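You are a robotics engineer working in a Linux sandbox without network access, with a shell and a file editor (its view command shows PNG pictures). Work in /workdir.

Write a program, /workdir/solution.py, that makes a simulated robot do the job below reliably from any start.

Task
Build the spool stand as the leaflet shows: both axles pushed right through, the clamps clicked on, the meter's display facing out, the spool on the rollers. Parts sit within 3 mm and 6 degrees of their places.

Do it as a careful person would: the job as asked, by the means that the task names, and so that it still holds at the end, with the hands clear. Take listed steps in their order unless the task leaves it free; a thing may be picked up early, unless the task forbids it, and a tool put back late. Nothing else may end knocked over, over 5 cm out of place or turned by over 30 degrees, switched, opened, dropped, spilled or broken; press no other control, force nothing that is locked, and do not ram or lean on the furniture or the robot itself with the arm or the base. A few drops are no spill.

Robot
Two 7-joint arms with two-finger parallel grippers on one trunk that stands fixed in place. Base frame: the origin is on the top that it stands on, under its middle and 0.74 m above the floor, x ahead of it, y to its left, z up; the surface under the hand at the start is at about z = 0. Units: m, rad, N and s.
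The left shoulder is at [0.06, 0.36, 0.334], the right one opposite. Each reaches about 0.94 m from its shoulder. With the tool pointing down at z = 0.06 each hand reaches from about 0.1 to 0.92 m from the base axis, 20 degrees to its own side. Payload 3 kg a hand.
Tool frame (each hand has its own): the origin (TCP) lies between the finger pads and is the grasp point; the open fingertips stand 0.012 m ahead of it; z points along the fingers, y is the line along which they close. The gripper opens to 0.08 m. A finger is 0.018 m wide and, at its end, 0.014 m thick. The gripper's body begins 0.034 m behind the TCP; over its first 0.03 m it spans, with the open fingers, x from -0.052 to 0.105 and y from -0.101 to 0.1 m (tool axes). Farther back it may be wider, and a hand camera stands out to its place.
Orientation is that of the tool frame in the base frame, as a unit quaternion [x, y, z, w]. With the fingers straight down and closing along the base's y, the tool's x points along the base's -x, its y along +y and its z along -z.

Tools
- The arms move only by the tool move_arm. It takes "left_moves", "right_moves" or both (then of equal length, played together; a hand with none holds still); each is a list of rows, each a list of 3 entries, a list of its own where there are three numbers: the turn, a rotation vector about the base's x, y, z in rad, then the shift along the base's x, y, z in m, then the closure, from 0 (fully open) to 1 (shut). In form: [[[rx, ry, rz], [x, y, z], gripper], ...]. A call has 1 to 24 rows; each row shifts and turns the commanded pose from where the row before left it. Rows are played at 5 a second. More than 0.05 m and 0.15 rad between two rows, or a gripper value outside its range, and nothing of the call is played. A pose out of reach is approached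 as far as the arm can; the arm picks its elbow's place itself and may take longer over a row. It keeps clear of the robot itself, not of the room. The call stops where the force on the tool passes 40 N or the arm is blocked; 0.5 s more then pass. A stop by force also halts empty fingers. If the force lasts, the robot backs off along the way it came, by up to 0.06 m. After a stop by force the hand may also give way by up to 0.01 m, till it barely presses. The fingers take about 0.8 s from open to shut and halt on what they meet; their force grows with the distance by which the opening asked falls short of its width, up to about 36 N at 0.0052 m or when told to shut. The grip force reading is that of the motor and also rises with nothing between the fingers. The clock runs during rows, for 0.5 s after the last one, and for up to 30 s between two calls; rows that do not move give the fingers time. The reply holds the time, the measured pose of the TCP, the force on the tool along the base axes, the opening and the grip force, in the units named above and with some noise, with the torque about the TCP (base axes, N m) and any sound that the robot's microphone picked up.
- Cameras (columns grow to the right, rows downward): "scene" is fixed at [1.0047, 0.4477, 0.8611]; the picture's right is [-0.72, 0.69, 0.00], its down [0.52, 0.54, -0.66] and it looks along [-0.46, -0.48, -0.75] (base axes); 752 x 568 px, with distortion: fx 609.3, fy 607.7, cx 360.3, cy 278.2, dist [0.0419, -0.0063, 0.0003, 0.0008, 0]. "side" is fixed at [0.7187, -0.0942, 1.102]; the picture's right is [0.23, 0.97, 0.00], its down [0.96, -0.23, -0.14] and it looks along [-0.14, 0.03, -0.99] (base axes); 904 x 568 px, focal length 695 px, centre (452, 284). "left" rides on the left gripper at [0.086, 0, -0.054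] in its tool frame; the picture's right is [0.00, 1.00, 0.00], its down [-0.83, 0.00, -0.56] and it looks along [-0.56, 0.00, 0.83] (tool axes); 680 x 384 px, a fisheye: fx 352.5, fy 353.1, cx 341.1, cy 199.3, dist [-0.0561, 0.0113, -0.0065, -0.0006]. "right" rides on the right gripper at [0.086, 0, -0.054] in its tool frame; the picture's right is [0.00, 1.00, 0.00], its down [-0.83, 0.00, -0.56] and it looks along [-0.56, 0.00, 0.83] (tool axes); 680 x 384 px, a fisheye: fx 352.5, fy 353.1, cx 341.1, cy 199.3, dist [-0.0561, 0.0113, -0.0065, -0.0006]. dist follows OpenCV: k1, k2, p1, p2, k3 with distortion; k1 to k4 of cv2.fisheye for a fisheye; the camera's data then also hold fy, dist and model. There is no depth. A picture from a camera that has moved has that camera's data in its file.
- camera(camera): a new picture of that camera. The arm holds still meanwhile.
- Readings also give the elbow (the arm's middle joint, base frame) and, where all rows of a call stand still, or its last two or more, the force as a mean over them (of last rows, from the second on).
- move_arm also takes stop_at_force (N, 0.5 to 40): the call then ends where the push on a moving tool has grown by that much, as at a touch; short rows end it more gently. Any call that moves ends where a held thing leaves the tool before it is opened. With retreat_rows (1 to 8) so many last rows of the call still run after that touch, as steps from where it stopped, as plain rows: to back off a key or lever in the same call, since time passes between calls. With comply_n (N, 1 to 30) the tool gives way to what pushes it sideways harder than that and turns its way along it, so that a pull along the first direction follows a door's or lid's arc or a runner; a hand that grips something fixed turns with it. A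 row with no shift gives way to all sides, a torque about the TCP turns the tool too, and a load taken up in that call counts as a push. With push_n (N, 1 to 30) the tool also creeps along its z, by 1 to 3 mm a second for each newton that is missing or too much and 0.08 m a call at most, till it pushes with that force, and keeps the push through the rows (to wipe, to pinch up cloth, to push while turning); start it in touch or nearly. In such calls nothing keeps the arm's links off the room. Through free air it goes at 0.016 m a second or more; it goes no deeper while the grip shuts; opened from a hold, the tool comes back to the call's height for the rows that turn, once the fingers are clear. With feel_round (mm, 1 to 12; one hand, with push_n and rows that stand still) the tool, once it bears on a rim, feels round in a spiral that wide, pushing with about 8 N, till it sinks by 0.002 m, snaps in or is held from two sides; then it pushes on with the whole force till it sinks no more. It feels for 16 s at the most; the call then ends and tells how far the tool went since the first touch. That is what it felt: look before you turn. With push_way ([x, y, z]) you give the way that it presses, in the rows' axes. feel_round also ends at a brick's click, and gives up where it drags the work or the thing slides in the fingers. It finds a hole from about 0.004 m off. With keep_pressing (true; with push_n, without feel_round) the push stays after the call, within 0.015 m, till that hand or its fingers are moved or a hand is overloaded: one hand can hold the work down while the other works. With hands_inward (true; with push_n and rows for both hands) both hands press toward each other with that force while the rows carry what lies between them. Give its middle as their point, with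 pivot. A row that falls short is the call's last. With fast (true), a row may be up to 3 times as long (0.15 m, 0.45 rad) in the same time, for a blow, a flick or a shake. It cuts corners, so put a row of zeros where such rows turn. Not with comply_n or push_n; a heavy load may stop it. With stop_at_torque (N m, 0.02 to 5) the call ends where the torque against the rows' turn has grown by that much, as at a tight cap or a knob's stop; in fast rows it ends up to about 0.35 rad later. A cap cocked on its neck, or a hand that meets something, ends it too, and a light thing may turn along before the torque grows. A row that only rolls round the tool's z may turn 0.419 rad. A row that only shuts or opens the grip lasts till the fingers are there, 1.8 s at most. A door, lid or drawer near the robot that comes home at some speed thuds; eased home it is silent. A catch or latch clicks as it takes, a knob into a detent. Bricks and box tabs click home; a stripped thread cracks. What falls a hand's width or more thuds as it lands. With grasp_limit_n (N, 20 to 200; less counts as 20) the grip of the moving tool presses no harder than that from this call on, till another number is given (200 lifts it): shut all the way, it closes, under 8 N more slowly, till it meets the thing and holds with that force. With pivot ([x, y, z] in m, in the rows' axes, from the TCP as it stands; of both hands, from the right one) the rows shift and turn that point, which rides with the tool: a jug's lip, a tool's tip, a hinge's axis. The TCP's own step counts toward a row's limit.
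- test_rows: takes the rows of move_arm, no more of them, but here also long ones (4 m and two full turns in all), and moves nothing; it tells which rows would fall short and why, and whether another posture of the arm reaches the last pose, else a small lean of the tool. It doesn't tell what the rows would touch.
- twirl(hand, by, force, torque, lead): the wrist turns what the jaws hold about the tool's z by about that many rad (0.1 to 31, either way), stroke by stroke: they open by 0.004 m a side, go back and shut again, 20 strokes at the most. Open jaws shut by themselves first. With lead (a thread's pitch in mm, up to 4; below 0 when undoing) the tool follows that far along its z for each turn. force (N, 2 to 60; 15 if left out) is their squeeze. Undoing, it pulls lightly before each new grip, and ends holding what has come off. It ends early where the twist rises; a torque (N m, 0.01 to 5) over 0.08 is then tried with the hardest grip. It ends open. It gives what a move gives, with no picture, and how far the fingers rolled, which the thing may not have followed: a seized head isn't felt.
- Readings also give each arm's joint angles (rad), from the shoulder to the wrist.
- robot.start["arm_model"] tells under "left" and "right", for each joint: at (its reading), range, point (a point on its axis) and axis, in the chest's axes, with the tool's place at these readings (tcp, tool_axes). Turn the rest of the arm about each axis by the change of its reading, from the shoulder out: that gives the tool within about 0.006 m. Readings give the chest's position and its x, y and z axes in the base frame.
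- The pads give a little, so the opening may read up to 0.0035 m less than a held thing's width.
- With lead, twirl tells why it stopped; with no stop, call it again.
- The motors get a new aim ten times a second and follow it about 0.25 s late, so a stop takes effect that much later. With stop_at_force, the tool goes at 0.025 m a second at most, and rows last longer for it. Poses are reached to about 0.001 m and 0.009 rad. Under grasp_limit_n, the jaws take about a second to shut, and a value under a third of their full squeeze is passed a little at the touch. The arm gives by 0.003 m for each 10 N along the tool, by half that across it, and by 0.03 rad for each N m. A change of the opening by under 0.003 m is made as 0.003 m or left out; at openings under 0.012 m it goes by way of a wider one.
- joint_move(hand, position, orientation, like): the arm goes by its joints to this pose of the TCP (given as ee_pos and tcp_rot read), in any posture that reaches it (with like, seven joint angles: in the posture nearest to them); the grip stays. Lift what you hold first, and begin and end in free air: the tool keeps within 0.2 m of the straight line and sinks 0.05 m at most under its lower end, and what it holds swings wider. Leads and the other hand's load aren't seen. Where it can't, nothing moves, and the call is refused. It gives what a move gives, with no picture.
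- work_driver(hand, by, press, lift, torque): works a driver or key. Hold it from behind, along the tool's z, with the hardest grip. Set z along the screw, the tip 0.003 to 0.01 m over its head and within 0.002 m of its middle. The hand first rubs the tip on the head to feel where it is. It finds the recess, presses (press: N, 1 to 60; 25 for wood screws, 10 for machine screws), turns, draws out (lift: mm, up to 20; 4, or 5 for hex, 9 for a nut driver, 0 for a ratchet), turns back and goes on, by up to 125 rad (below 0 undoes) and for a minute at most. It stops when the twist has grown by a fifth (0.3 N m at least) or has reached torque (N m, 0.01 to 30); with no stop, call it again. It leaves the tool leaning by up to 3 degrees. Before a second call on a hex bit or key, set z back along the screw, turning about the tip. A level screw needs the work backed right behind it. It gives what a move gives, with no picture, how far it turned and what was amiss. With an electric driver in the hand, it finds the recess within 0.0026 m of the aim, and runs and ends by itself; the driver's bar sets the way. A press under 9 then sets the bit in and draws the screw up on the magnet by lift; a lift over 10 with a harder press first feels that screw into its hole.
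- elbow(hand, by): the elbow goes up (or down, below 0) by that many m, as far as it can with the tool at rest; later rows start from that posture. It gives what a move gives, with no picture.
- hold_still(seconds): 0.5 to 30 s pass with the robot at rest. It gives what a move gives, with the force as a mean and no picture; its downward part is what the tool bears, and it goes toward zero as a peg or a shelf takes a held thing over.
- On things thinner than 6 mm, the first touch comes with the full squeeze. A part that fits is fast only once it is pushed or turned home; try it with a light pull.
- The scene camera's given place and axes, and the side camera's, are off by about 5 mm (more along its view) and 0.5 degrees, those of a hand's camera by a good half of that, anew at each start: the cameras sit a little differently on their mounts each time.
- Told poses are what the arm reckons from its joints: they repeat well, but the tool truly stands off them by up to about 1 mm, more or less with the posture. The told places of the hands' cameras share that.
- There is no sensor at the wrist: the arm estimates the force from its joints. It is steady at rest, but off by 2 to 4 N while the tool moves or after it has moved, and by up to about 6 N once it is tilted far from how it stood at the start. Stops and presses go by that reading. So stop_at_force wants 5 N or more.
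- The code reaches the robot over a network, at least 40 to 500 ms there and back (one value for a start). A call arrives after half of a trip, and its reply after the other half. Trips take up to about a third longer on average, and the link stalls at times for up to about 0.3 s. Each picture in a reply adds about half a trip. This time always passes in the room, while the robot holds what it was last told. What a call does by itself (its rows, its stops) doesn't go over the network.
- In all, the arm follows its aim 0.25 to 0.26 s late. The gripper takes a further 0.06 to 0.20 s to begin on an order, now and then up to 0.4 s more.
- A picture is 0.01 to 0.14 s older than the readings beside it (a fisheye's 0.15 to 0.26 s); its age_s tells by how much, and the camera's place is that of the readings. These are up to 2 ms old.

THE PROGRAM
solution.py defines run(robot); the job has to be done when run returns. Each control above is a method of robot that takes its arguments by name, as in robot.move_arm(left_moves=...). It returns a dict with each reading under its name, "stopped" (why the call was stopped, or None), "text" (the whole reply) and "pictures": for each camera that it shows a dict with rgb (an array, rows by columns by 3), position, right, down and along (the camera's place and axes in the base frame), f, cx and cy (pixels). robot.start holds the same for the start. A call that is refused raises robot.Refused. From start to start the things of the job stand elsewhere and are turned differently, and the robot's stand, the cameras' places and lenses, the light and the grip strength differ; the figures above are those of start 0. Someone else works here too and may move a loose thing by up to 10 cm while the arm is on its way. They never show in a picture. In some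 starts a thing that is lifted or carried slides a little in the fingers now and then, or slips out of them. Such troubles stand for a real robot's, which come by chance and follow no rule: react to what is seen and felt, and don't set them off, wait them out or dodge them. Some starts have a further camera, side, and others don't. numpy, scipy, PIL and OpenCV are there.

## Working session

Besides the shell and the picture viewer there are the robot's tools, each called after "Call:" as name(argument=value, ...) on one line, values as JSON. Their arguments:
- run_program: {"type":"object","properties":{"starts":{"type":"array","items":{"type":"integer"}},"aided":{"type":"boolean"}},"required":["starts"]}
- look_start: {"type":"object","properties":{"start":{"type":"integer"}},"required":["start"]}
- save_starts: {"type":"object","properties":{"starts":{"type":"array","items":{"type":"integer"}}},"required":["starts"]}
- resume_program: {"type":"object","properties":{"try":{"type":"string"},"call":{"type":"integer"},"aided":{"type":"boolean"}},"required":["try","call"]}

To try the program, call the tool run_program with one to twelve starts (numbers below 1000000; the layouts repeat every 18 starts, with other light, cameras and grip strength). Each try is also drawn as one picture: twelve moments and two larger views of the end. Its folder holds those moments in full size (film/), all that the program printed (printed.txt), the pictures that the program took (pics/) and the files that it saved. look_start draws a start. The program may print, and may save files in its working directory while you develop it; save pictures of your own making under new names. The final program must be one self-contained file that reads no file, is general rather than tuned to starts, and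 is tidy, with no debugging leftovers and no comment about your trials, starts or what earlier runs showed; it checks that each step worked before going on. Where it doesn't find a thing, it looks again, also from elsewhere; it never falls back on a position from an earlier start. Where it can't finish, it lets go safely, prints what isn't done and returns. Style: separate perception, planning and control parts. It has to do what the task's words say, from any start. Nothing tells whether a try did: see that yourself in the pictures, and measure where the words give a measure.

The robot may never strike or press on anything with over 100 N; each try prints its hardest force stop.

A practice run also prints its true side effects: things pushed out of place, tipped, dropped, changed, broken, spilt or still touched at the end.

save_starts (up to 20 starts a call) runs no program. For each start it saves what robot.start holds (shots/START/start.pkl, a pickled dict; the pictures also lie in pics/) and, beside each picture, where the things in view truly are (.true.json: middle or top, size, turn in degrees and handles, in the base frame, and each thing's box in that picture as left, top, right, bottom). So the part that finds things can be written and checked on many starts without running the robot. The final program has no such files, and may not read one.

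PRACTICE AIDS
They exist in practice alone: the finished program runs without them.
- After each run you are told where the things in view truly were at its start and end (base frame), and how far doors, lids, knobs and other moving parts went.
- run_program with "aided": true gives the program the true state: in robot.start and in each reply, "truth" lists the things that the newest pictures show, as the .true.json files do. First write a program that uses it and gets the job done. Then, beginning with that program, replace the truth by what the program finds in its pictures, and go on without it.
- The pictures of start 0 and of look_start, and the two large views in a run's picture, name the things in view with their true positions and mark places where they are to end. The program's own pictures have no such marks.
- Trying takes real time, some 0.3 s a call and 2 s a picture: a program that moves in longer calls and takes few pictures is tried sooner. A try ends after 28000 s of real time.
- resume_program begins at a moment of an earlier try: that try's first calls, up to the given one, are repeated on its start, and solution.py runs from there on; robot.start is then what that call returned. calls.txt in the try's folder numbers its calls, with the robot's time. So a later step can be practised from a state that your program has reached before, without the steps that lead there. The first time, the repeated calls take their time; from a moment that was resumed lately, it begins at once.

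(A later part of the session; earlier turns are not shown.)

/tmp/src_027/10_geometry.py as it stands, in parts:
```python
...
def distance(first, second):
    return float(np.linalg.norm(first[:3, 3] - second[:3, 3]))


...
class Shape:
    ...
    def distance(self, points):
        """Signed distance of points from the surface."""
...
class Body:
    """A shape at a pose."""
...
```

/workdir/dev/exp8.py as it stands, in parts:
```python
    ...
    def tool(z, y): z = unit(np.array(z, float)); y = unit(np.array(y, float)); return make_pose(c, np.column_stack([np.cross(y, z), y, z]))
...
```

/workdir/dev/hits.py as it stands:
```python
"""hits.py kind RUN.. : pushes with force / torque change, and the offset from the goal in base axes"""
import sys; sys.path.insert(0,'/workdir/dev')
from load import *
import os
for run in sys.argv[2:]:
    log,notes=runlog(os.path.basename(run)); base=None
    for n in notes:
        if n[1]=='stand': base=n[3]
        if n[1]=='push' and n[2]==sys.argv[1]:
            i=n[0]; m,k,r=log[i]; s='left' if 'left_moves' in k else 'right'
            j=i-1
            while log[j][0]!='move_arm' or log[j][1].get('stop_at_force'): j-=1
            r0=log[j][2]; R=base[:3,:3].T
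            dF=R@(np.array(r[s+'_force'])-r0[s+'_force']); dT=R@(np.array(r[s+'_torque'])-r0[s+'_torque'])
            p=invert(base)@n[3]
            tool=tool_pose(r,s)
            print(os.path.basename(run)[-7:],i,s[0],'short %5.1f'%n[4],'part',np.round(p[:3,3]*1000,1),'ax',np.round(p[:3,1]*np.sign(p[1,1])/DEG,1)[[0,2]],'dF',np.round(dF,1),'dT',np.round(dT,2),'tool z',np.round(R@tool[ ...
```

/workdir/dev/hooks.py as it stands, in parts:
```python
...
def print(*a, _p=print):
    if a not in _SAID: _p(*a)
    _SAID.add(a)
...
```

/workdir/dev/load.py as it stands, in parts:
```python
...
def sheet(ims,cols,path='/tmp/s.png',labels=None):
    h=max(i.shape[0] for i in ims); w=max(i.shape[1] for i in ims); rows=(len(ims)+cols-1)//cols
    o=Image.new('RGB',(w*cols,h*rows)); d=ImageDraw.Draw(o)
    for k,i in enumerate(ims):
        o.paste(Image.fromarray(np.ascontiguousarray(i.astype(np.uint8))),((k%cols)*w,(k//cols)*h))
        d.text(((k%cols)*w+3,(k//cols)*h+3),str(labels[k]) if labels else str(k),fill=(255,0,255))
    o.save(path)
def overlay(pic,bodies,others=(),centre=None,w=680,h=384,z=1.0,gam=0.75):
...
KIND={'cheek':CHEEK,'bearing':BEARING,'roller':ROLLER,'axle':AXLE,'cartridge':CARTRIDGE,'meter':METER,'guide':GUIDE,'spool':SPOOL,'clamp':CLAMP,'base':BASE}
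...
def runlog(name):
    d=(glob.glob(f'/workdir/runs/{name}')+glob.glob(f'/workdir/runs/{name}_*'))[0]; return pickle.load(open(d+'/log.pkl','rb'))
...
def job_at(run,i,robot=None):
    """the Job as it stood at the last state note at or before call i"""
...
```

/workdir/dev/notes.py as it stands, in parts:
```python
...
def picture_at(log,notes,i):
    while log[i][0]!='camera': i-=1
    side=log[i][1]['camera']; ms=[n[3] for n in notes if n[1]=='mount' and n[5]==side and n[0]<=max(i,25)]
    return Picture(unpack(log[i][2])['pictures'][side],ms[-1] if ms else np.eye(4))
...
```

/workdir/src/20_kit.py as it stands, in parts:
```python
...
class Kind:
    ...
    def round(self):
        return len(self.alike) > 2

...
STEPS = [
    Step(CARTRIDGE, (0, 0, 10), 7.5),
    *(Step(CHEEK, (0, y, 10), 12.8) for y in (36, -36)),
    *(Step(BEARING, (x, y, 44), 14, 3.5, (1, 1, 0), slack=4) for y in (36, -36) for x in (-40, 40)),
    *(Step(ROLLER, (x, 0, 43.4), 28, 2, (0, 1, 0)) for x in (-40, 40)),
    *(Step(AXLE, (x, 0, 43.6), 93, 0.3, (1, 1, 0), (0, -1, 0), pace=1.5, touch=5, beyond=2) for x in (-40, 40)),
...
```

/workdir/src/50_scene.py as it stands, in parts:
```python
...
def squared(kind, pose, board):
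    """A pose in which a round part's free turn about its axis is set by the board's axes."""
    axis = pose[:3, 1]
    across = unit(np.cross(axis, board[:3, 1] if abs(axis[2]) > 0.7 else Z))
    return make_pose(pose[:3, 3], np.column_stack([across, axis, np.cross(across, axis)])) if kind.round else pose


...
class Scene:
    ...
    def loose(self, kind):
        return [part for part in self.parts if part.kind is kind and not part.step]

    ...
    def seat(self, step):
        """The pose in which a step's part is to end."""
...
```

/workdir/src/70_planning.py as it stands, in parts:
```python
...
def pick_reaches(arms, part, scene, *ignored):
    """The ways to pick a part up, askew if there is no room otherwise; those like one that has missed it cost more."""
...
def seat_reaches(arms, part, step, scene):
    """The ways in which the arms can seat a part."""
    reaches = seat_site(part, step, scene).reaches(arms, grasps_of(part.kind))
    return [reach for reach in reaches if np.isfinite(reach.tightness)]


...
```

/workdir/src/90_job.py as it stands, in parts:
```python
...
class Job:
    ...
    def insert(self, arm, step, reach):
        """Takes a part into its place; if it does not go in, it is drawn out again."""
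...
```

```bash
cd /workdir; cat dev/notes.py; cat src/30_camera.py; sed -n 1,400p src/40_search.py | grep -n "def " 
```

```text
"""notes.py RUN [kinds/whats filter] [-p idx,idx] : prints notes with errors against the truth; draws pictures"""
import sys; sys.path.insert(0,'/workdir/dev')
from load import *
def fmt(x):
    if isinstance(x,(float,np.floating)): return '%.2f'%x
    if isinstance(x,np.ndarray): return str(np.round(six(x),1)) if x.shape==(4,4) else str(np.round(x,2))
    if isinstance(x,(tuple,list)): return '('+' '.join(fmt(y) for y in x)+')'
    return str(x)[:60]
def truth_err(log,i,kind,pose):
    if kind is None or pose is None or kind not in KIND: return None
    while i>0 and log[i][0]!='camera': i-=1
    m=carry(pose,KIND[kind].shape.middle); T=[t for t in (log[i][2].get('truth') or []) if kind_of(t)==kind]
    if not T: return None
    t=min(T,key=lambda t:np.linalg.norm(np.array(t['centre'])-m)); return (m-t['centre'])*1000
def picture_at(log,notes,i):
    while log[i][0]!='camera': i-=1
    side=log[i][1]['camera']; ms=[n[3] for n in notes if n[1]=='mount' and n[5]==side and n[0]<=max(i,25)]
    return Picture(unpack(log[i][2])['pictures'][side],ms[-1] if ms else np.eye(4))
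if __name__=='__main__':
    log,notes=runlog(sys.argv[1]); a=sys.argv[2:]
    if a and a[0]=='-p':
        ims=[]; labs=[]
        for i in map(int,a[1].split(',')):
            ns=[n for n in notes if n[0]==i and n[2] in KIND and n[1] not in('misfit',)]
            last={}
            for n in ns: last[(n[1],n[2],len(last) if n[1]=='cheek' else 0)]=Body(KIND[n[2]].shape,n[3])
            ims.append(overlay(picture_at(log,notes,i),list(last.values()) if len(a)<3 else [])); labs.append(i)
        sheet(ims,2,labels=labs)
    else:
        lo,hi=0,1e9
        if a and ':' in a[0]: lo,hi=map(int,a.pop(0).split(':'))
        for i,what,kind,pose,x,y in notes:
            if lo<=i<=hi and (what not in('go','mount','cheek','load','state') and not a or what in a or kind in a and what not in('cheek',)):
                e=truth_err(log,i,kind,pose) if what not in('push','click','misfit') else None
                print(i,what,kind or '', (str(np.round(six(pose),1)) if what in('stand','mount') else ''),fmt(x),fmt(y),'' if e is None else 'err '+str(np.round(e,1)))


# ---------------------------------------------------------------------------------------------
# Perception: pictures and edge fitting
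# ---------------------------------------------------------------------------------------------

class Picture:
    """A picture with its camera's pose and lens, and the bodies that ride in front of that camera."""

    def __init__(self, data, mount=np.eye(4), screens=()):
        self.rgb = np.asarray(data["rgb"], np.float32)
        axes = Rotation.from_matrix(np.column_stack([data["right"], data["down"], data["along"]])).as_matrix()
        self.pose = make_pose(data["position"], axes) @ mount
        self.size = np.array(self.rgb.shape[1::-1])
        self.focal = np.array([data["f"], data.get("fy", data["f"])])
        self.centre = np.array([data["cx"], data["cy"]])
        self.fisheye = data.get("model") == "fisheye"
        self.dist = np.array(data.get("dist", np.zeros(5)), float)
        self.screens = list(screens)
        self.classes = None

    @property
    def eye(self):
        return self.pose[:3, 3]

    def project(self, points):
        """The pixels of points; those outside the lens's field come out far off the picture."""
        x, y, z = np.moveaxis((points - self.eye) @ self.pose[:3, :3], -1, 0)
        off_axis = np.arctan2(np.hypot(x, y), z)
        if self.fisheye:
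            scale = off_axis * np.polyval([*self.dist[::-1], 1], off_axis ** 2) / (np.hypot(x, y) + 1e-12)
            u, v = x * scale, y * scale
        else:
            k1, k2, p1, p2, k3 = self.dist
            x, y = x / np.maximum(z, 1e-6), y / np.maximum(z, 1e-6)
            square = x * x + y * y
            scale = np.polyval([k3, k2, k1, 1], square)
            u = x * scale + 2 * p1 * x * y + p2 * (square + 2 * x * x)
            v = y * scale + 2 * p2 * x * y + p1 * (square + 2 * y * y)
        pixels = np.stack([u, v], -1) * self.focal + self.centre
        return np.where(off_axis[..., None] < (1.06 if self.fisheye else 0.85), pixels, -1000.0)

    def inside(self, pixels, border):
        return ((pixels > border) & (pixels < self.size - 1 - border)).all(-1)

    def shows(self, points, others):
        """Which points are in the picture with nothing in front of them."""
        shown = self.inside(self.project(points), 5)
        for body in (*self.screens, *others):
            shown[shown] = ~body.hides(self.eye, points[shown])
        return shown


def sample(image, pixels, outside=None):
    """An image's values at a grid of pixels; off the image, those of its border or the value given."""
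    pixels = pixels.astype(np.float32)
    mode = cv2.BORDER_REPLICATE if outside is None else cv2.BORDER_CONSTANT
    return cv2.remap(image, pixels[..., 0], pixels[..., 1], cv2.INTER_LINEAR, borderMode=mode,
                     borderValue=(outside or 0,) * 4)


def find_steps(picture, pixels, normals, reach):
    """The offsets and weights of the clearest steps in colour along a line through each pixel."""
    pitch = 1 / 3
    offsets = np.arange(-reach - 2, reach + 2, pitch)
    lines = pixels[:, None] + offsets[:, None] * normals[:, None]
    tangents = normals[:, None, ::-1] * (1, -1)
    colours = sum(sample(picture.rgb, lines + side * tangents) for side in (-2, -1, 0, 1, 2)) / 5
    slope = np.linalg.norm(gaussian_filter1d(colours, 0.7 / pitch, axis=1, order=1), axis=2) / pitch
    before, here, after = slope[:, :-2], slope[:, 1:-1], slope[:, 2:]
    contrast = np.maximum(here - 2.5, 0) / (colours[:, 1:-1].mean(2) + 40)
    weights = np.where((here >= before) & (here > after), contrast / (contrast + 0.06), 0)
    places = offsets[1:-1] + pitch * np.clip((before - after) / (2 * (before - 2 * here + after) - 1e-9), -1, 1)
    best = np.argsort(-weights, axis=1)[:, :3 + int(reach / 4)]
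    return np.take_along_axis(places, best, 1).T, np.take_along_axis(weights, best, 1).T


def visible_edges(picture, body, others, frame, most):
    """Pixels on a body's edges, their normals, and how they move along these as the body moves in a frame."""
    points, tangents = body.shape.edges(carry(invert(body.pose), picture.eye))
    points, tangents = carry(body.pose, points), tangents @ body.pose[:3, :3].T
    along = (picture.project(points + 0.1 * MM * tangents) - picture.project(points)) / 0.1
    length = np.linalg.norm(along, axis=1)
    chosen = np.flatnonzero(picture.shows(points, others) & (length > 0.3) & (length < 50))
    chosen = chosen[np.linspace(0, len(chosen) - 1, min(most, len(chosen))).astype(int)]
    points, normals = points[chosen], along[chosen, ::-1] * (1, -1) / length[chosen, None]
    pixels = picture.project(points)
    slopes = np.column_stack([((picture.project(points + 1e-6 * axis) - pixels) * normals).sum(1) / 1e-6
                              for axis in frame[:3, :3].T])
    return pixels, normals, np.hstack([slopes, np.cross(carry(invert(frame), points), slopes)])


def fit_edges(body, pictures, others, spread, frame=None):
    """Lays a body's edges on those in the pictures; gives its pose and the share of its edges found.

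    `spread` tells how far (mm along, then degrees about the axes of `frame`) the body may be from its
    pose. The search starts from many poses within that, and then narrows in on the best of them.
    """
    frame = make_pose(body.middle) if frame is None else frame
    spread = np.array(spread) * np.repeat([MM, DEG], 3)
    random = np.random.default_rng(0)
    change, found = np.zeros(6), 0.0

    def changed():
        return frame @ make_pose(change[:3], turn(change[3:])) @ invert(frame) @ body.pose

    for starts, share, most in ((120, 1.0, 160), (30, 0.25, 300), (1, 0.0, 700), (1, 0.0, 700)):
        views = [visible_edges(picture, Body(body.shape, changed()), others, frame, most) for picture in pictures]
        slopes = np.vstack([view[2] for view in views]) * spread
        if len(slopes) < 12:
            return changed(), 0.0
        scatter = share * np.sqrt((slopes ** 2).sum(1).mean())
        steps = [find_steps(picture, *view[:2], np.clip(3 * scatter, 4, 48))
                 for picture, view in zip(pictures, views) if len(view[0])]
        places, weights = (np.hstack(column).astype(np.float32, "C") for column in zip(*steps))
        tries = random.normal(0, 1.2 * share, (starts, 6))
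        tries[0] = 0
        trust = min(0.6, 150 / len(slopes))
        for width in np.geomspace(np.clip(scatter / 2.5, 1, 6), 1.2 if starts > 1 else 0.7, 7):
            misses = places - (tries @ slopes.T).astype(np.float32)[:, None]
            pulls = weights * np.exp(-0.5 * (misses / np.float32(width)) ** 2)
            total = pulls.sum(1)
            weighted = (trust / width * total / (total + 0.3))[..., None] * slopes
            pull = np.einsum("kmi,km->ki", weighted, (pulls * misses).sum(1) / (total + 1e-9))
            pull -= tries + change / spread
            tries += np.linalg.solve(weighted.transpose(0, 2, 1) @ slopes + np.eye(6), pull[..., None])[..., 0]
        best = np.argmax(pulls.max(1).mean(1) - 0.004 * ((tries + change / spread) ** 2).sum(1))
        change += tries[best] * spread
        found = ((np.abs(misses[best]) < 1.2) & (weights > 0.25)).any(0).mean()
    return changed(), found
32:def tints(picture):
38:def is_brown(tint):
42:def flat_grid(xs, ys, z):
46:def covers(shape, pose, points):
52:def find_board(pictures):
71:def mottled(tint, classes):
80:def classify(picture, board):
98:    def __init__(self, picture, known, novel):
113:    def votes(self, colour, pixels):
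119:    def support(self, body, shifts=np.zeros((1, 3)), rays=20):
140:def agreement(body, views):
147:def standing_out(body, views):
154:def patch_likeness(mark, views, grid, pitch):
166:def likely_places(kind, views, board, most, around=None, tumbled=False):
185:def distinct(kind, rotations, by):
194:def resting_poses(kind, place, ground, ups):
203:def tumbled_poses(kind, place):
209:def best_shift(shape, pose, views, shifts):
214:def match_colours(kind, poses, views, tumbled):
```

```bash
cd /workdir; cat > /tmp/v.py <<'E'
import sys; sys.path.insert(0,'/workdir/dev')
from load import *
from notes import picture_at
ims=[]
for run,i in (('029_start42',223),('029_start42',195)):
    log,notes=runlog(run); pic=picture_at(log,notes,i)
    ns=[n for n in notes if n[0]==i and n[1] in('stand','cheek','held')]
    B=[Body(KIND[n[2]].shape,n[3]) for n in ns]
    ims.append(overlay(pic,B,z=2,w=1360,h=700,centre=(340,190)))
sheet(ims,1)
E
OMP_NUM_THREADS=1 python /tmp/v.py
```

```text
(no output)
```

View /tmp/s.png

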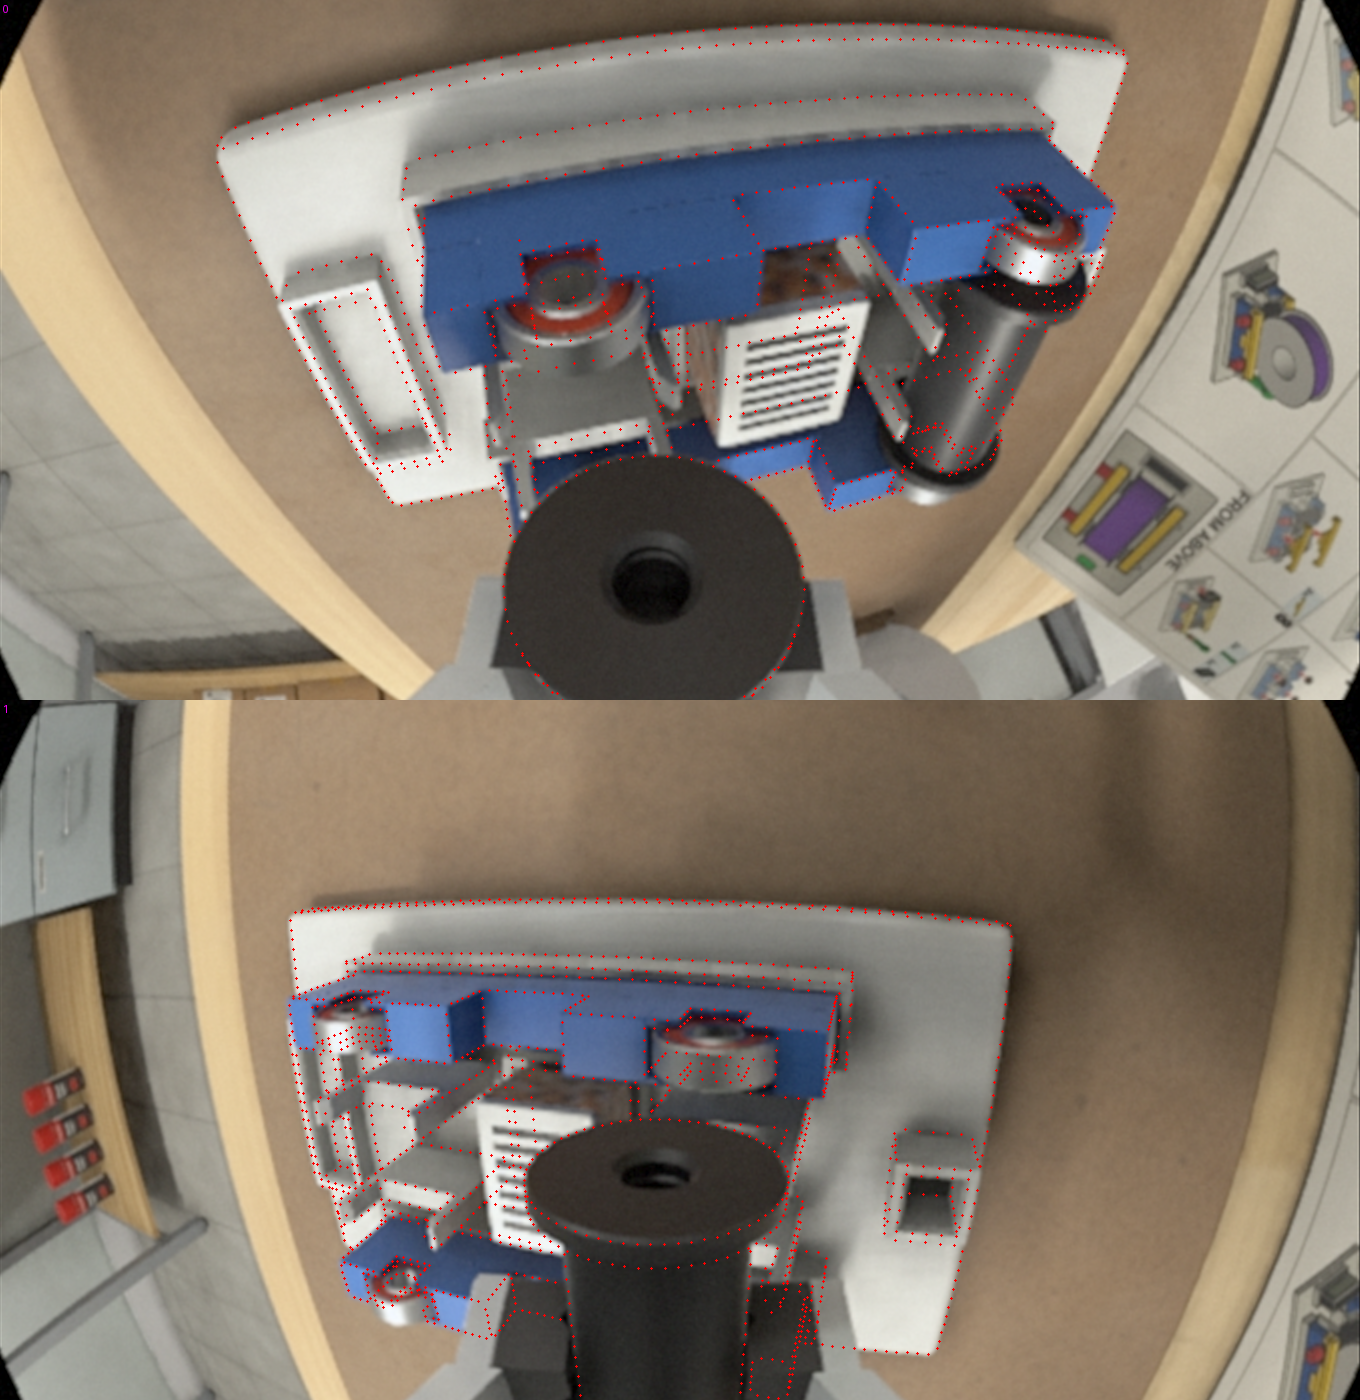

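```bash
cd /workdir; sed -n 80,200p dev/load.py; cat src/60_kinematics.py; OMP_NUM_THREADS=1 python dev/story.py 029_start42 7 8
```

```text
    for m,k,r in R.log[1:]:
        if m=='move_arm': last=r
        elif k.get('camera') in('left','right'):
            a=job.arms[k['camera']=='right']; shots[a].append((unpack(r)['pictures'][a.side],tool_pose(last,a.side)))
            if sum(map(len,shots.values()))==10: break
    pics=[]
    for a in job.arms:
        a.mount=find_mount(shots[a]); pics+=[Picture(d,a.mount,[Body(fingers_shape(80),t)]) for d,t in shots[a][1:]]
    return R,job,pics,shots
PALETTE=np.uint8([(150,110,80),(240,220,170),(90,50,20),(0,0,0),(210,210,210),(80,80,80),(40,80,220),(150,50,200),(230,20,20),(255,140,0),(30,200,60),(255,240,0),(150,255,200)])
def job_at(run,i,robot=None):
    """the Job as it stood at the last state note at or before call i"""
    global find_board
    R=Replay(run); n=[n for n in R.notes if n[1]=='state' and n[0]<=i][-1]; st=n[5]
    keep,find_board=find_board,lambda p:st['board']; job=Job(R); find_board=keep; R.i=n[0]; s=job.scene
    s.board=st['board']; s.leaflet=[Body(LEAFLET,p) for p in st['leaflet']]
    for a,p in zip(job.arms,st.get('parked',(0,0))): a.parked=p
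    s.parts=[Part(KIND[k].shape,p,KIND[k],None if sp is None else STEPS[sp],h,d) for k,p,sp,h,d in st['parts']]
    for a,(r,aim,op,m,ld,g) in zip(job.arms,st['arms']):
        a.reply,a.aim,a.opening,a.mount=r,aim,op,m
        if ld is not None: a.load=s.parts[ld]; a.grasp=Grasp(g[0],a.load.kind.grips[g[1]])
    return job,STEPS[n[4]]


# ---------------------------------------------------------------------------------------------
# Planning: the arm's postures
# ---------------------------------------------------------------------------------------------

class Chain:
    """An arm's kinematics, for many postures at once."""
    ELBOW_SWINGS = (0.0, -0.45, 0.45, -0.9, 0.9)
    TIGHTEST_WRIST = -0.2
    # How thick the arm is at four points from the elbow to the wrist, and at its flange.
    RADII = (0.08, 0.08, 0.11, 0.128, 0.08)

    def __init__(self, model, chest):
        self.rest = np.array(model["at"])
        self.low, self.high = np.array(model["range"]).T
        self.low[5] = max(self.low[5], self.TIGHTEST_WRIST)
        self.jams = []
        self.points, self.axes = carry(chest, model["point"]), np.array(model["axis"]) @ chest[:3, :3].T
        self.tool = chest @ make_pose(model["tcp"], Rotation.from_matrix(model["tool_axes"]).as_matrix().T)

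    def forward(self, postures):
        """The joints' points and axes, and the tool's poses."""
        poses, points, axes = np.tile(np.eye(4), (len(postures), 1, 1)), [], []
        for point, axis, change in zip(self.points, self.axes, (postures - self.rest).T):
            points.append(poses[:, :3, :3] @ point + poses[:, :3, 3])
            axes.append(poses[:, :3, :3] @ axis)
            link = np.tile(np.eye(4), (len(postures), 1, 1))
            link[:, :3, :3] = turn(np.outer(change, unit(axis)))
            link[:, :3, 3] = point - link[:, :3, :3] @ point
            poses = poses @ link
        return np.stack(points, 1), np.stack(axes, 1), poses @ self.tool

    def solve(self, goals, third):
        """Postures that reach poses with the third joint held, and whether they do."""
        postures = np.tile([0, 0.3, 0, 2.0, 0, 1.0, 0], (len(goals), 1))
        postures[:, 2] = third
        wanted, have = (poses[:, :3, 3] - self.points[0] for poses in (goals, self.forward(postures)[2]))
        postures[:, 0] = np.arctan2(np.cross(have, wanted) @ self.axes[0], (have * wanted)[:, :2].sum(1))
        free = [0, 1, 3, 4, 5]
        for _ in range(16):
            points, axes, poses = self.forward(postures)
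            tip, along = poses[:, None, :3, 3], poses[:, None, :3, 2]
            miss = np.hstack([goals[:, :3, 3] - tip[:, 0], 0.3 * (goals[:, :3, 2] - along[:, 0])])
            slopes = np.dstack([np.cross(axes, tip - points), 0.3 * np.cross(axes, along)])[:, free]
            step = np.linalg.solve(slopes @ slopes.transpose(0, 2, 1) + 1e-3 * np.eye(5), slopes @ miss[..., None])
            postures[:, free] += step[..., 0] / np.maximum(1, 2 * np.abs(step).max(1))
            postures = np.clip(postures, self.low, self.high)
        have, wanted = poses[:, :3, 0], goals[:, :3, 0]
        roll = np.arctan2((np.cross(have, wanted) * axes[:, 6]).sum(1), (have * wanted).sum(1))
        middle = (self.low[6] + self.high[6]) / 2
        postures[:, 6] = middle + (roll - middle + np.pi) % (2 * np.pi) - np.pi
        return postures, np.linalg.norm(miss, axis=1) < 2 * MM

    def postures(self, goals, obstacles):
        """The easiest posture for each pose, and its strain; that is infinite where there is none."""
        count = len(self.ELBOW_SWINGS)
        postures, reached = self.solve(np.repeat(goals, count, 0), np.tile(self.ELBOW_SWINGS, len(goals)))
        room = np.minimum(postures - self.low, self.high - postures)
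        strain = (2 * np.exp(-room / 0.15).sum(1) + 4 * np.exp(-room[:, 6] / 0.3) + postures[:, 2] ** 2
                  + 0.15 * postures[:, 4] ** 2 + 3 * np.exp(-(postures[:, 3] - 0.5) / 0.2))
        strain += sum(5 * np.exp(-np.linalg.norm(postures - jam, axis=1) / 0.6) for jam in self.jams)
        points, _, tools = self.forward(postures)
        strain += 12 * np.maximum(-tools[:, 1, 3] * np.sign(self.points[0, 1]) - 0.15, 0)
        links = np.stack([points[:, 3] + share * (points[:, 4] - points[:, 3]) for share in (0, 0.35, 0.7, 1)]
                         + [points[:, 6]], 1).reshape(-1, 3)
        tall = [body for body in obstacles if body.corners[:, 2].max() > 0.04]
        gaps = np.min([links[:, 2], *(body.shape.distance(carry(invert(body.pose), links)) for body in tall)], 0)
        gaps = (gaps.reshape(len(postures), -1) - self.RADII).min(1)
        strain += 2 * np.exp(-gaps / 0.015)
        strain = np.where(reached & (room.min(1) > 0.08) & (gaps > 0), strain, np.inf).reshape(-1, count)
        return postures.reshape(-1, count, 7)[np.arange(len(goals)), strain.argmin(1)], strain.min(1)
   182 confirm roller 0.78 0.94 T[ 429 -235   26] y0 t90 e[ 0.1  0.7 -0.2]
   186 confirm roller 0.80 0.82 T[ 429 -235   26] y0 t90 e[-0.1  0.  -0.5]
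   192 grip r X24 spot(0, 0, 0) pose[   0.   -1.    5. -119. -119.  -16.]
   195 held roller 0.00  T[457 -16  95] y1 t90 e[ 0.4  0.7 -0.6]
   200 push 0.1 [-0.4  1.2 -0.7]
   201 held roller 0.00  T[460 -10  54] y1 t90 e[-0.3 -1.3  0.9]
   201 misfit [3.5 1.2 0.5]
   204 seated roller 0.81  T[459 -10  51] y0 t90 e[ 0.4  0.2 -2.1]
   204 misfit [-2.6  1.   0.8]
   207 confirm roller 0.71 0.94 T[ 359 -235   26] y0 t90 e[ 0.9  1.  -0.2]
   209 confirm roller 0.81 0.94 T[ 359 -235   26] y0 t90 e[ 0.2  0.5 -0.4]
   215 grip r X24 spot(0, 0, 0) pose[  -0.   -2.    4. -119.  119.   16.]
   217 held roller 0.00  T[538 -18  96] y180 t90 e[-0.1  1.1  0.3]
   220 held roller 0.00  T[538 -17  95] y179 t90 e[ 0.4 -1.1  0.8]
   223 held roller 0.00  T[538 -18  95] y-177 t90 e[-0.2  1.2  0.5]
   230 push 15.6 [0.3 0.3 1.1]
   234 push 16.4 [-1.   0.8  1.3]
   238 push 15.7 [0.6 1.  0.2]
   241 push 15.7 [-1.   2.3  0.8]
   244 push 1.0 [0.2 3.7 1.4]
   245 held roller 0.00  T[540 -10  55] y-171 t91 e[-0.1  1.1  0.3]
   245 misfit [3.  0.6 0.4]
   248 seated roller 0.74  T[540 -10  51] y-179 t90 e[ 0.3 -1.2 -0.1]
   248 misfit [-1.2  1.6  0.8]
```

```bash
cd /workdir; cat > /tmp/o.py <<'E'
import sys; sys.path.insert(0,'/workdir/dev')
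from load import *
for run,i in (('029_start42',204),('029_start42',179),('029_start44',196)):
    job,step=job_at(run,i); step=STEPS[STEPS.index(step)+1]; s=job.scene
    part=min(s.loose(step.kind), key=lambda part: distance(part.pose, s.seat(step)))
    part.pose=squared(part.kind,part.pose,s.board)
    picks, seats = pick_reaches(job.arms, part, s), seat_reaches(job.arms, part, step, s)
    out=[]
    for p in picks:
        for q in seats:
            if p.arm is q.arm and p.grasp is q.grasp and np.isfinite(p.tightness):
                out.append((p.grasp.cost+p.cost+q.cost+p.tightness+q.tightness,p.arm.side,p.grasp.cost,p.cost,p.tightness,q.cost,q.tightness,p.tool[:3,0],p.tool[:3,2],q.tool[:3,0],q.tool[:3,2]))
    print(run,i,step.place); seen=set()
    for o in sorted(out,key=lambda o:o[0]):
        key=tuple(np.round(np.r_[o[7],o[8],o[9],o[10]],1))
        if key in seen: continue
        seen.add(key)
        if len(seen)<9: print('%.2f'%o[0],o[1],np.round(o[2:7],2),'pick x',o[7],'z',o[8],'seat x',o[9],'z',o[10])
E
OMP_NUM_THREADS=1 python /tmp/o.py
```

```text
029_start42 204 (40, 0, 43.4)
3.00 right [0.   1.48 0.   1.53 0.  ] pick x [-0.    0.97  0.26] z [-0.    0.26 -0.97] seat x [ 0.06 -0.97  0.25] z [-0.25 -0.26 -0.93]
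3.10 right [0.   1.57 0.   1.53 0.  ] pick x [ 0.   -0.97  0.26] z [ 0.   -0.26 -0.97] seat x [ 0.06 -0.97  0.25] z [-0.25 -0.26 -0.93]
3.20 left [0.   1.64 0.   1.57 0.  ] pick x [-0.    0.97  0.26] z [-0.    0.26 -0.97] seat x [0.07 0.97 0.25] z [-0.25  0.26 -0.93]
3.26 right [0.   1.67 0.   1.59 0.  ] pick x [ 0.   -0.97 -0.26] z [-0.    0.26 -0.97] seat x [-0.07 -0.97 -0.25] z [-0.25  0.26 -0.93]
3.75 right [0.   1.35 0.   0.9  1.5 ] pick x [ 0. -1.  0.] z [ 0. -0. -1.] seat x [-0.01 -1.    0.  ] z [-0.26  0.   -0.97]
4.16 left [0.   1.71 0.   0.96 1.5 ] pick x [-0.  1. -0.] z [ 0. -0. -1.] seat x [ 0.01  1.   -0.  ] z [-0.26  0.   -0.97]
4.22 left [0.   2.56 0.   1.66 0.  ] pick x [-0.    0.97 -0.26] z [ 0.   -0.26 -0.97] seat x [-0.06  0.97 -0.25] z [-0.25 -0.26 -0.93]
4.24 right [0.   1.57 0.   2.67 0.  ] pick x [ 0.   -0.97  0.26] z [ 0.   -0.26 -0.97] seat x [0.07 0.97 0.25] z [-0.25  0.26 -0.93]
029_start42 179 (-40, 0, 43.4)
2.77 right [0.   1.21 0.   1.57 0.  ] pick x [0.01 0.97 0.26] z [ 0.    0.26 -0.97] seat x [-0.07 -0.97  0.25] z [ 0.25 -0.26 -0.93]
3.53 left [0.   1.91 0.   1.62 0.  ] pick x [0.01 0.97 0.26] z [ 0.    0.26 -0.97] seat x [-0.06  0.97  0.25] z [ 0.25  0.26 -0.93]
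3.76 right [0.   1.15 0.   1.11 1.5 ] pick x [-0.01 -1.    0.  ] z [-0. -0. -1.] seat x [-0.01 -1.    0.  ] z [ 0.26 -0.   -0.97]
4.10 right [0.   1.33 0.   2.76 0.  ] pick x [-0.01 -0.97 -0.26] z [ 0.    0.26 -0.97] seat x [ 0.07  0.97 -0.25] z [ 0.25 -0.26 -0.93]
4.76 right [0.   1.15 0.   2.11 1.5 ] pick x [-0.01 -1.    0.  ] z [-0. -0. -1.] seat x [ 0.01  1.   -0.  ] z [ 0.26 -0.   -0.97]
4.96 right [0.   1.94 0.   3.02 0.  ] pick x [0.01 0.87 0.5 ] z [ 0.01  0.5  -0.87] seat x [-0.14 -0.87  0.48] z [ 0.22 -0.5  -0.84]
4.98 right [0.   0.87 1.5  1.11 1.5 ] pick x [-0.01 -1.    0.  ] z [-0.26  0.   -0.97] seat x [-0.01 -1.    0.  ] z [ 0.26 -0.   -0.97]
5.72 right [0.   1.94 0.   3.78 0.  ] pick x [0.01 0.87 0.5 ] z [ 0.01  0.5  -0.87] seat x [-0.12  0.87  0.48] z [ 0.23  0.5  -0.84]
029_start44 196 (40, 0, 43.4)
2.86 right [0.   1.34 0.   1.52 0.  ] pick x [0.   0.97 0.26] z [ 0.    0.26 -0.97] seat x [ 0.07 -0.97  0.25] z [-0.25 -0.26 -0.93]
3.13 right [0.   1.54 0.   1.59 0.  ] pick x [-0.   -0.97 -0.26] z [ 0.    0.26 -0.97] seat x [-0.07 -0.97 -0.25] z [-0.25  0.26 -0.93]
3.14 right [0.   1.61 0.   1.52 0.  ] pick x [-0.   -0.97  0.26] z [-0.   -0.26 -0.97] seat x [ 0.07 -0.97  0.25] z [-0.25 -0.26 -0.93]
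3.17 left [0.   1.6  0.   1.57 0.  ] pick x [0.   0.97 0.26] z [ 0.    0.26 -0.97] seat x [0.07 0.97 0.25] z [-0.25  0.26 -0.93]
3.75 right [0.   1.34 0.   0.9  1.5 ] pick x [-0. -1. -0.] z [ 0.  0. -1.] seat x [-0. -1.  0.] z [-0.26  0.   -0.97]
3.92 left [0.   1.46 0.   0.96 1.5 ] pick x [0. 1. 0.] z [ 0.  0. -1.] seat x [ 0.  1. -0.] z [-0.26  0.   -0.97]
4.29 right [0.   1.61 0.   2.67 0.  ] pick x [-0.   -0.97  0.26] z [-0.   -0.26 -0.97] seat x [0.07 0.97 0.25] z [-0.25  0.26 -0.93]
4.34 left [0.   2.68 0.   1.65 0.  ] pick x [ 0.    0.97 -0.26] z [-0.   -0.26 -0.97] seat x [-0.07  0.97 -0.25] z [-0.25 -0.26 -0.93]
```

```bash
cd /workdir; export OMP_NUM_THREADS=1; python dev/story.py 029_start46 11 12; python dev/hits.py clamp runs/029_* runs/026_* runs/027_* | cut -c1-75
```

```text
   307 confirm clamp 0.92 0.93 T[ 395 -343   22] y90 t0 e[ 0.8  0.1 -0.1]
   309 confirm clamp 1.00 1.00 T[ 395 -343   22] y90 t0 e[-0.3 -0.4 -0. ]
   314 grip r Y12 spot(0, 0, 22) pose[   1.    0.   26.   -0. -165.   -0.]
   316 held clamp 0.00  T[497  24  82] y90 t0 e[ 0.1 -0.9 -1. ]
   322 push 1.5 [-0.4  0.8  5.2]
   323 held clamp 0.00  T[500  26  62] y89 t1 e[ 0.2 -1.1 -0.9]
   323 misfit [4.  0.1 1.1]
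   324 click False
   328 seated clamp 0.98  T[500  26  61] y89 t3 e[ 0.7 -0.5 -0.7]
   328 misfit [3.  1.  2.7]
   328 trouble the clamp does not sit in its place
   330 confirm clamp 0.99 0.50 T[500  26  61] y89 t3 e[ 1.4  0.2 -0.9]
   333 confirm clamp 0.96 0.92 T[500  26  61] y89 t3 e[ 1.4 -0.3 -0.3]
   337 misfit [3.4 1.4 2.6]
   338 click False
   342 seated clamp 0.97  T[500  26  60] y89 t3 e[-0.2 -0.8  0.2]
   342 misfit [3.  0.8 2.9]
   342 trouble the clamp does not sit in its place
   345 confirm clamp 0.99 0.90 T[500  26  60] y89 t3 e[ 0.6 -2.1 -2.3]
   349 confirm clamp 0.95 0.98 T[500  26  60] y89 t3 e[ 0.7 -1.2 -1.5]
   354 misfit [1.3 1.8 3.7]
   355 click False
   359 seated clamp 0.98  T[500  26  60] y89 t4 e[ 0.5 -0.5 -0. ]
   359 misfit [2.9 0.3 1.9]
   359 trouble the clamp does not sit in its place
   362 confirm clamp 1.00 0.65 T[500  26  60] y89 t4 e[ 1.6  0.3 -1.2]
   365 confirm clamp 0.98 0.94 T[500  26  60] y89 t4 e[ 1.2 -0.5 -0.6]
   368 misfit [2.4 0.8 3.4]
   369 click False
   373 seated clamp 0.97  T[500  26  59] y91 t0 e[ 0.8 -1.  -0.8]
   373 misfit [1.4 0.2 1.4]
   373 trouble the clamp does not sit in its place
   375 confirm clamp 0.98 0.48 T[500  26  59] y91 t0 e[ 1.7  0.2 -1.2]
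   377 confirm clamp 0.97 0.92 T[500  26  59] y91 t0 e[ 1.3 -1.   0.1]
   383 misfit [2.2 0.7 1.4]
   384 click True
   388 seated clamp 0.98  T[500  26  58] y91 t0 e[ 0.3 -0.8 -1. ]
   388 misfit [0.4 0.4 0.7]
   391 confirm clamp 0.89 1.00 T[ 395 -405   22] y90 t0 e[ 1.1 -0.7 -0.1]
   393 confirm clamp 1.00 1.00 T[ 395 -405   22] y90 t0 e[ 0.1 -0.3 -0.1]
   397 grip r Y12 spot(0, 0, 22) pose[   0.    0.   25.   -0. -165.   -0.]
   399 held clamp 0.00  T[498 -47  82] y90 t1 e[ 0.5 -0.4 -1.4]
   403 push -0.1 [-0.7  0.7  1.2]
   404 held clamp 0.00  T[500 -46  61] y90 t0 e[ 0.3 -0.8 -1.5]
   404 misfit [2.5 0.1 0.1]
   405 click True
   409 seated clamp 1.00  T[500 -46  58] y90 t0 e[ 0.4 -0.6 -0.5]
   409 misfit [0.1 0.2 0.6]
start40 334 r short   2.1 part [ 0.5 35.7 40.2] ax [-0.4  0.1] dF [ 0.4 -1.
start40 341 r short   0.7 part [ 0.7 35.9 38.8] ax [-0.3  0.2] dF [-3.7 -0.
start40 361 r short   0.3 part [ -0.6 -36.4  38.4] ax [-0.1  0.2] dF [1.8 1
start41 290 r short   0.3 part [-0.  36.1 38.5] ax [-0.2 -0.1] dF [0.4 0.5 
start41 311 r short   0.6 part [  0.1 -36.2  38.7] ax [0.  0.1] dF [ 0.4  0
start42 309 r short   0.3 part [ 0.8 36.1 38.6] ax [0.  0.5] dF [-0.7  1.4 
start42 331 r short  -0.0 part [  0.6 -36.2  38. ] ax [-0.2 -0.1] dF [1.1 0
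start44 303 r short   0.0 part [ 0.2 36.4 38.1] ax [0.1 0. ] dF [ 0.5 -1.  
start44 324 r short   0.3 part [  0.9 -36.5  38.4] ax [-0.1  0. ] dF [ 2.4 
start45 285 r short   0.6 part [-0.  36.4 38.7] ax [ 0.1 -0. ] dF [ 1.1  0.
start45 309 r short   0.2 part [  0.2 -35.7  38.2] ax [ 0.  -0.2] dF [-1.4 
start46 322 r short   1.5 part [-0.  35.9 39.6] ax [ 0.8 -0.1] dF [ 0.5 -1.
start46 403 r short  -0.1 part [  0.2 -35.7  37.9] ax [-0.   0.1] dF [ 1.2 
start20 299 r short   0.4 part [ 0.3 35.9 38.4] ax [ 0.2 -0.2] dF [ 0.8 -0.
start20 318 r short   0.1 part [ -0.  -35.9  38.3] ax [-0.1 -0. ] dF [-0.4 
start23 327 r short   0.4 part [ 1.  35.9 38.5] ax [0.3 0.1] dF [-0.8  1.  
start23 346 r short  -0.7 part [  0.8 -36.4  37.4] ax [ 0.1 -0.2] dF [-3.  
start24 392 r short   7.2 part [ 0.3 36.3 45.2] ax [-0.1 -0.2] dF [-0.7  0.
start24 399 r short   8.1 part [ 1.3 35.5 46.1] ax [ 0.3 -0.2] dF [-1.4  0.
start24 402 r short  -0.2 part [-0.2 36.1 37.8] ax [-0.1 -0.6] dF [-0.   0.
start24 420 r short  -0.1 part [  0.1 -35.7  38.1] ax [0.1 0.3] dF [-0.1 -0
start27 297 r short   0.4 part [ 0.2 36.  38.4] ax [-0.1 -0.2] dF [ 0.8 -0.
start27 316 r short  -0.6 part [ -0.6 -36.3  37.6] ax [-0.  -0.4] dF [-0.2 
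start29 295 r short  -0.1 part [-0.4 36.  38. ] ax [ 0.3 -0. ] dF [-0.2  0.
start29 316 r short   0.0 part [ -0.2 -35.9  38.1] ax [-0.1  0.3] dF [-1.  
start34 302 r short   0.5 part [-0.  36.6 38.6] ax [ 0.4 -0.1] dF [-2.2  0.
start34 324 r short  -0.5 part [  0.1 -36.6  37.6] ax [-0.1  0.2] dF [ 0.2 
start34 333 r short   7.6 part [  1.9 -36.6  45.7] ax [ 0.  -0.3] dF [-1.6 
start34 336 r short  -0.8 part [ -0.5 -35.7  37.3] ax [0.1 0.1] dF [-2.2  0
start36 633 l short  -0.2 part [ 0.  36.4 38. ] ax [-0.2  0.2] dF [-0.6  0.
start36 639 l short   0.3 part [ 0.8 36.6 38.6] ax [-0.4 -0.1] dF [-1.1  1.
start36 648 l short   0.6 part [-0.9 36.6 38.8] ax [-0.4  0.3] dF [ 1.1  0.
start36 654 l short  -0.4 part [-0.2 35.  38. ] ax [-0.2  0.2] dF [ 1.9 -0.
start36 663 l short   0.5 part [ 0.1 37.1 38.7] ax [ 0.2 -0.1] dF [-1.2 -0.
start36 673 l short   9.7 part [ 0.9 35.3 47.8] ax [-0.2  0.1] dF [0.2 1.8 
start36 678 l short  10.0 part [ 0.9 34.9 48.2] ax [-0.3 -0.2] dF [-0.1  0.
start36 682 l short   9.7 part [-0.6 37.1 47.7] ax [-0.3  0. ] dF [-0.4  0.
start36 686 l short   9.6 part [ 1.2 37.2 47.7] ax [-0.   0.3] dF [-0.7 -0.
start36 690 l short  10.5 part [-0.4 33.9 48.6] ax [-0.1  0.2] dF [ 0.3 -1.
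start36 712 r short   9.6 part [ 1.  36.4 47.8] ax [-0.   0.1] dF [ 1.   0.
start36 716 r short   9.4 part [ 1.5 36.8 47.6] ax [0.1 0.6] dF [ 0.3 -0.2 
start36 723 r short   9.3 part [ 0.2 36.4 47.5] ax [0.2 0.5] dF [ 1.3 -0.7 
start36 730 r short   9.6 part [ 0.4 35.1 47.8] ax [0.2 0.1] dF [-0.5 -0.3 
start36 736 r short   9.3 part [ 0.1 38.2 47.5] ax [-0.3  0.4] dF [-0.9 -0.
start36 743 r short   8.9 part [-0.4 36.2 47.2] ax [-0.1  0.3] dF [ 0.4 -0.
start36 746 r short   9.1 part [ 1.6 35.7 47.4] ax [-0.1  0.3] dF [ 1.3 -0.
start36 750 r short   9.0 part [-1.1 37.5 47.3] ax [-0.1  0.3] dF [-0.8  1.
start36 754 r short   9.0 part [ 1.8 38.4 47.3] ax [0.  0.4] dF [ 0.9 -0.3 
start36 758 r short   8.9 part [-0.6 34.8 47.1] ax [0.1 0.2] dF [-1.1 -0.5 
start36 781 r short  18.4 part [-0.  36.2 56.6] ax [-0.5  0.4] dF [  4.4   
start36 788 r short   8.7 part [ 1.5 36.7 46.9] ax [0.1 0. ] dF [-0.2  0.3 
start36 795 r short   8.7 part [-0.2 36.6 46.9] ax [-0.   0.6] dF [0.7 0.5 
start36 801 r short   8.5 part [ 1.  35.1 46.7] ax [-0.   0.5] dF [-0.   1.
start36 805 r short   8.5 part [ 1.  37.9 46.7] ax [-0.   0.6] dF [-0.2 -0.
start36 867 r short   3.7 part [  1.3 -36.2  41.7] ax [-0.4 -0.1] dF [-0.5 
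start36 871 r short   3.5 part [  1.5 -36.7  41.5] ax [-0.4  0.2] dF [-0.5 
start36 874 r short   8.5 part [ -0.1 -35.7  46.5] ax [-0.4  0.2] dF [-0.3 
start36 877 r short   2.8 part [  1.1 -37.4  40.8] ax [-0.3  0.3] dF [-0.  
start36 880 r short   3.8 part [  0.8 -35.2  41.8] ax [-0.4  0.2] dF [-1.1 
start36 892 r short   3.0 part [  0.6 -35.5  41. ] ax [-0.5  0.2] dF [-0.4 
start36 899 r short   6.1 part [  0.9 -36.4  44.1] ax [-0.4  0.1] dF [-0.7 
start36 906 r short   3.2 part [  0.1 -35.3  41.2] ax [-0.4  0.4] dF [-0.9 
start36 909 r short   6.2 part [  0.9 -34.6  44.2] ax [-0.4  0.3] dF [-0.6 
start36 913 r short   1.6 part [ -0.1 -37.7  39.6] ax [-0.4  0.4] dF [ 0.3 
start36 941 r short   2.5 part [  0.2 -36.2  40.5] ax [-0.3  0.3] dF [-0.2 
start36 945 r short   3.4 part [  0.8 -36.5  41.4] ax [-0.3  0.2] dF [ 0.5 
start36 951 r short   3.1 part [  0.  -36.1  41.1] ax [-0.2  0.3] dF [-1.  
start36 956 r short   1.6 part [  0.1 -37.9  39.6] ax [-0.2  0.2] dF [0.5 0
start36 961 r short   2.7 part [  0.6 -35.6  40.7] ax [-0.2  0.1] dF [0.4 1
start36 970 r short   4.0 part [  0.3 -35.3  42. ] ax [-0.4  0.7] dF [-0.5 
start36 973 r short   3.3 part [  1.3 -36.8  41.3] ax [-0.3  0.8] dF [-1.2 
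start36 978 r short   8.6 part [ -0.8 -35.1  46.6] ax [-0.3  0.4] dF [0.7 0
start36 984 r short   4.1 part [  1.1 -34.8  42.1] ax [-0.3  0.4] dF [-0.4 
start36 988 r short   8.6 part [ -0.9 -37.5  46.6] ax [-0.3  0.4] dF [ 0.4 
start36 1014 r short   3.4 part [  1.  -35.9  41.4] ax [-0.4  0.3] dF [ 0.4
start36 1021 r short   3.7 part [  1.3 -36.   41.7] ax [-0.4  0.1] dF [-0.9
start36 1025 r short   9.0 part [ -0.9 -35.3  47. ] ax [-0.1  0.4] dF [-0.6
start36 1028 r short   1.6 part [  1.  -37.3  39.5] ax [-0.1  0.1] dF [-0.8
start36 1037 r short   3.5 part [  1.  -34.7  41.5] ax [ 0. -0.] dF [ 0.3 -
start36 1045 r short   3.3 part [  0.7 -36.7  41.3] ax [-0.3  0. ] dF [-0.1
start36 1049 r short   3.4 part [  1.6 -37.3  41.4] ax [-0.3  0.4] dF [-1. 
start36 1052 r short   8.7 part [ -1.2 -35.1  46.7] ax [-0.3  0.4] dF [-1.1
start36 1055 r short   4.0 part [  1.5 -35.   42. ] ax [-0.3  0.4] dF [-0.4
start36 1060 r short   8.7 part [ -0.9 -37.4  46.7] ax [-0.4  0. ] dF [-0. 
start43 609 r short  -0.0 part [ 0.5 36.3 38. ] ax [-0.3 -0.3] dF [ 0.5  0.
start43 684 l short   0.2 part [ -0.  -36.4  38.4] ax [-0.1  0.1] dF [ 1.2 
start43 691 l short  -0.5 part [  0.8 -36.4  37.7] ax [-0.2 -0.1] dF [-2.3 
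start43 697 l short   2.9 part [  1.2 -36.3  41.2] ax [ 0.1 -0.2] dF [3.  0
start43 704 l short   0.6 part [ -0.1 -37.1  38.9] ax [0.1 0. ] dF [ 0.5 -0
start43 709 l short  -0.1 part [ -0.3 -35.8  38.2] ax [ 0.1 -0.1] dF [-0.  
start43 721 l short   8.4 part [ -0.3 -36.6  46.5] ax [-0.  -0.1] dF [-0.1 
start43 725 l short   6.6 part [  0.8 -37.5  44.7] ax [-0.  -0.1] dF [-0.5 
start43 729 l short  -0.3 part [ -0.9 -35.5  37.7] ax [-0.  -0.2] dF [ 0.3 
start43 734 l short   0.2 part [  0.7 -35.1  38.3] ax [ 0.2 -0.1] dF [-4.  
start43 741 l short   9.1 part [ -1.  -38.6  47.2] ax [ 0.1 -0.2] dF [-0.4 
start48 1478 l short  -0.0 part [ 0.5 37.  38.1] ax [-0.3  0.1] dF [ 1.2 -1
start48 1503 r short   0.7 part [  0.8 -36.2  38.8] ax [0.1 0.4] dF [-2.3  
```

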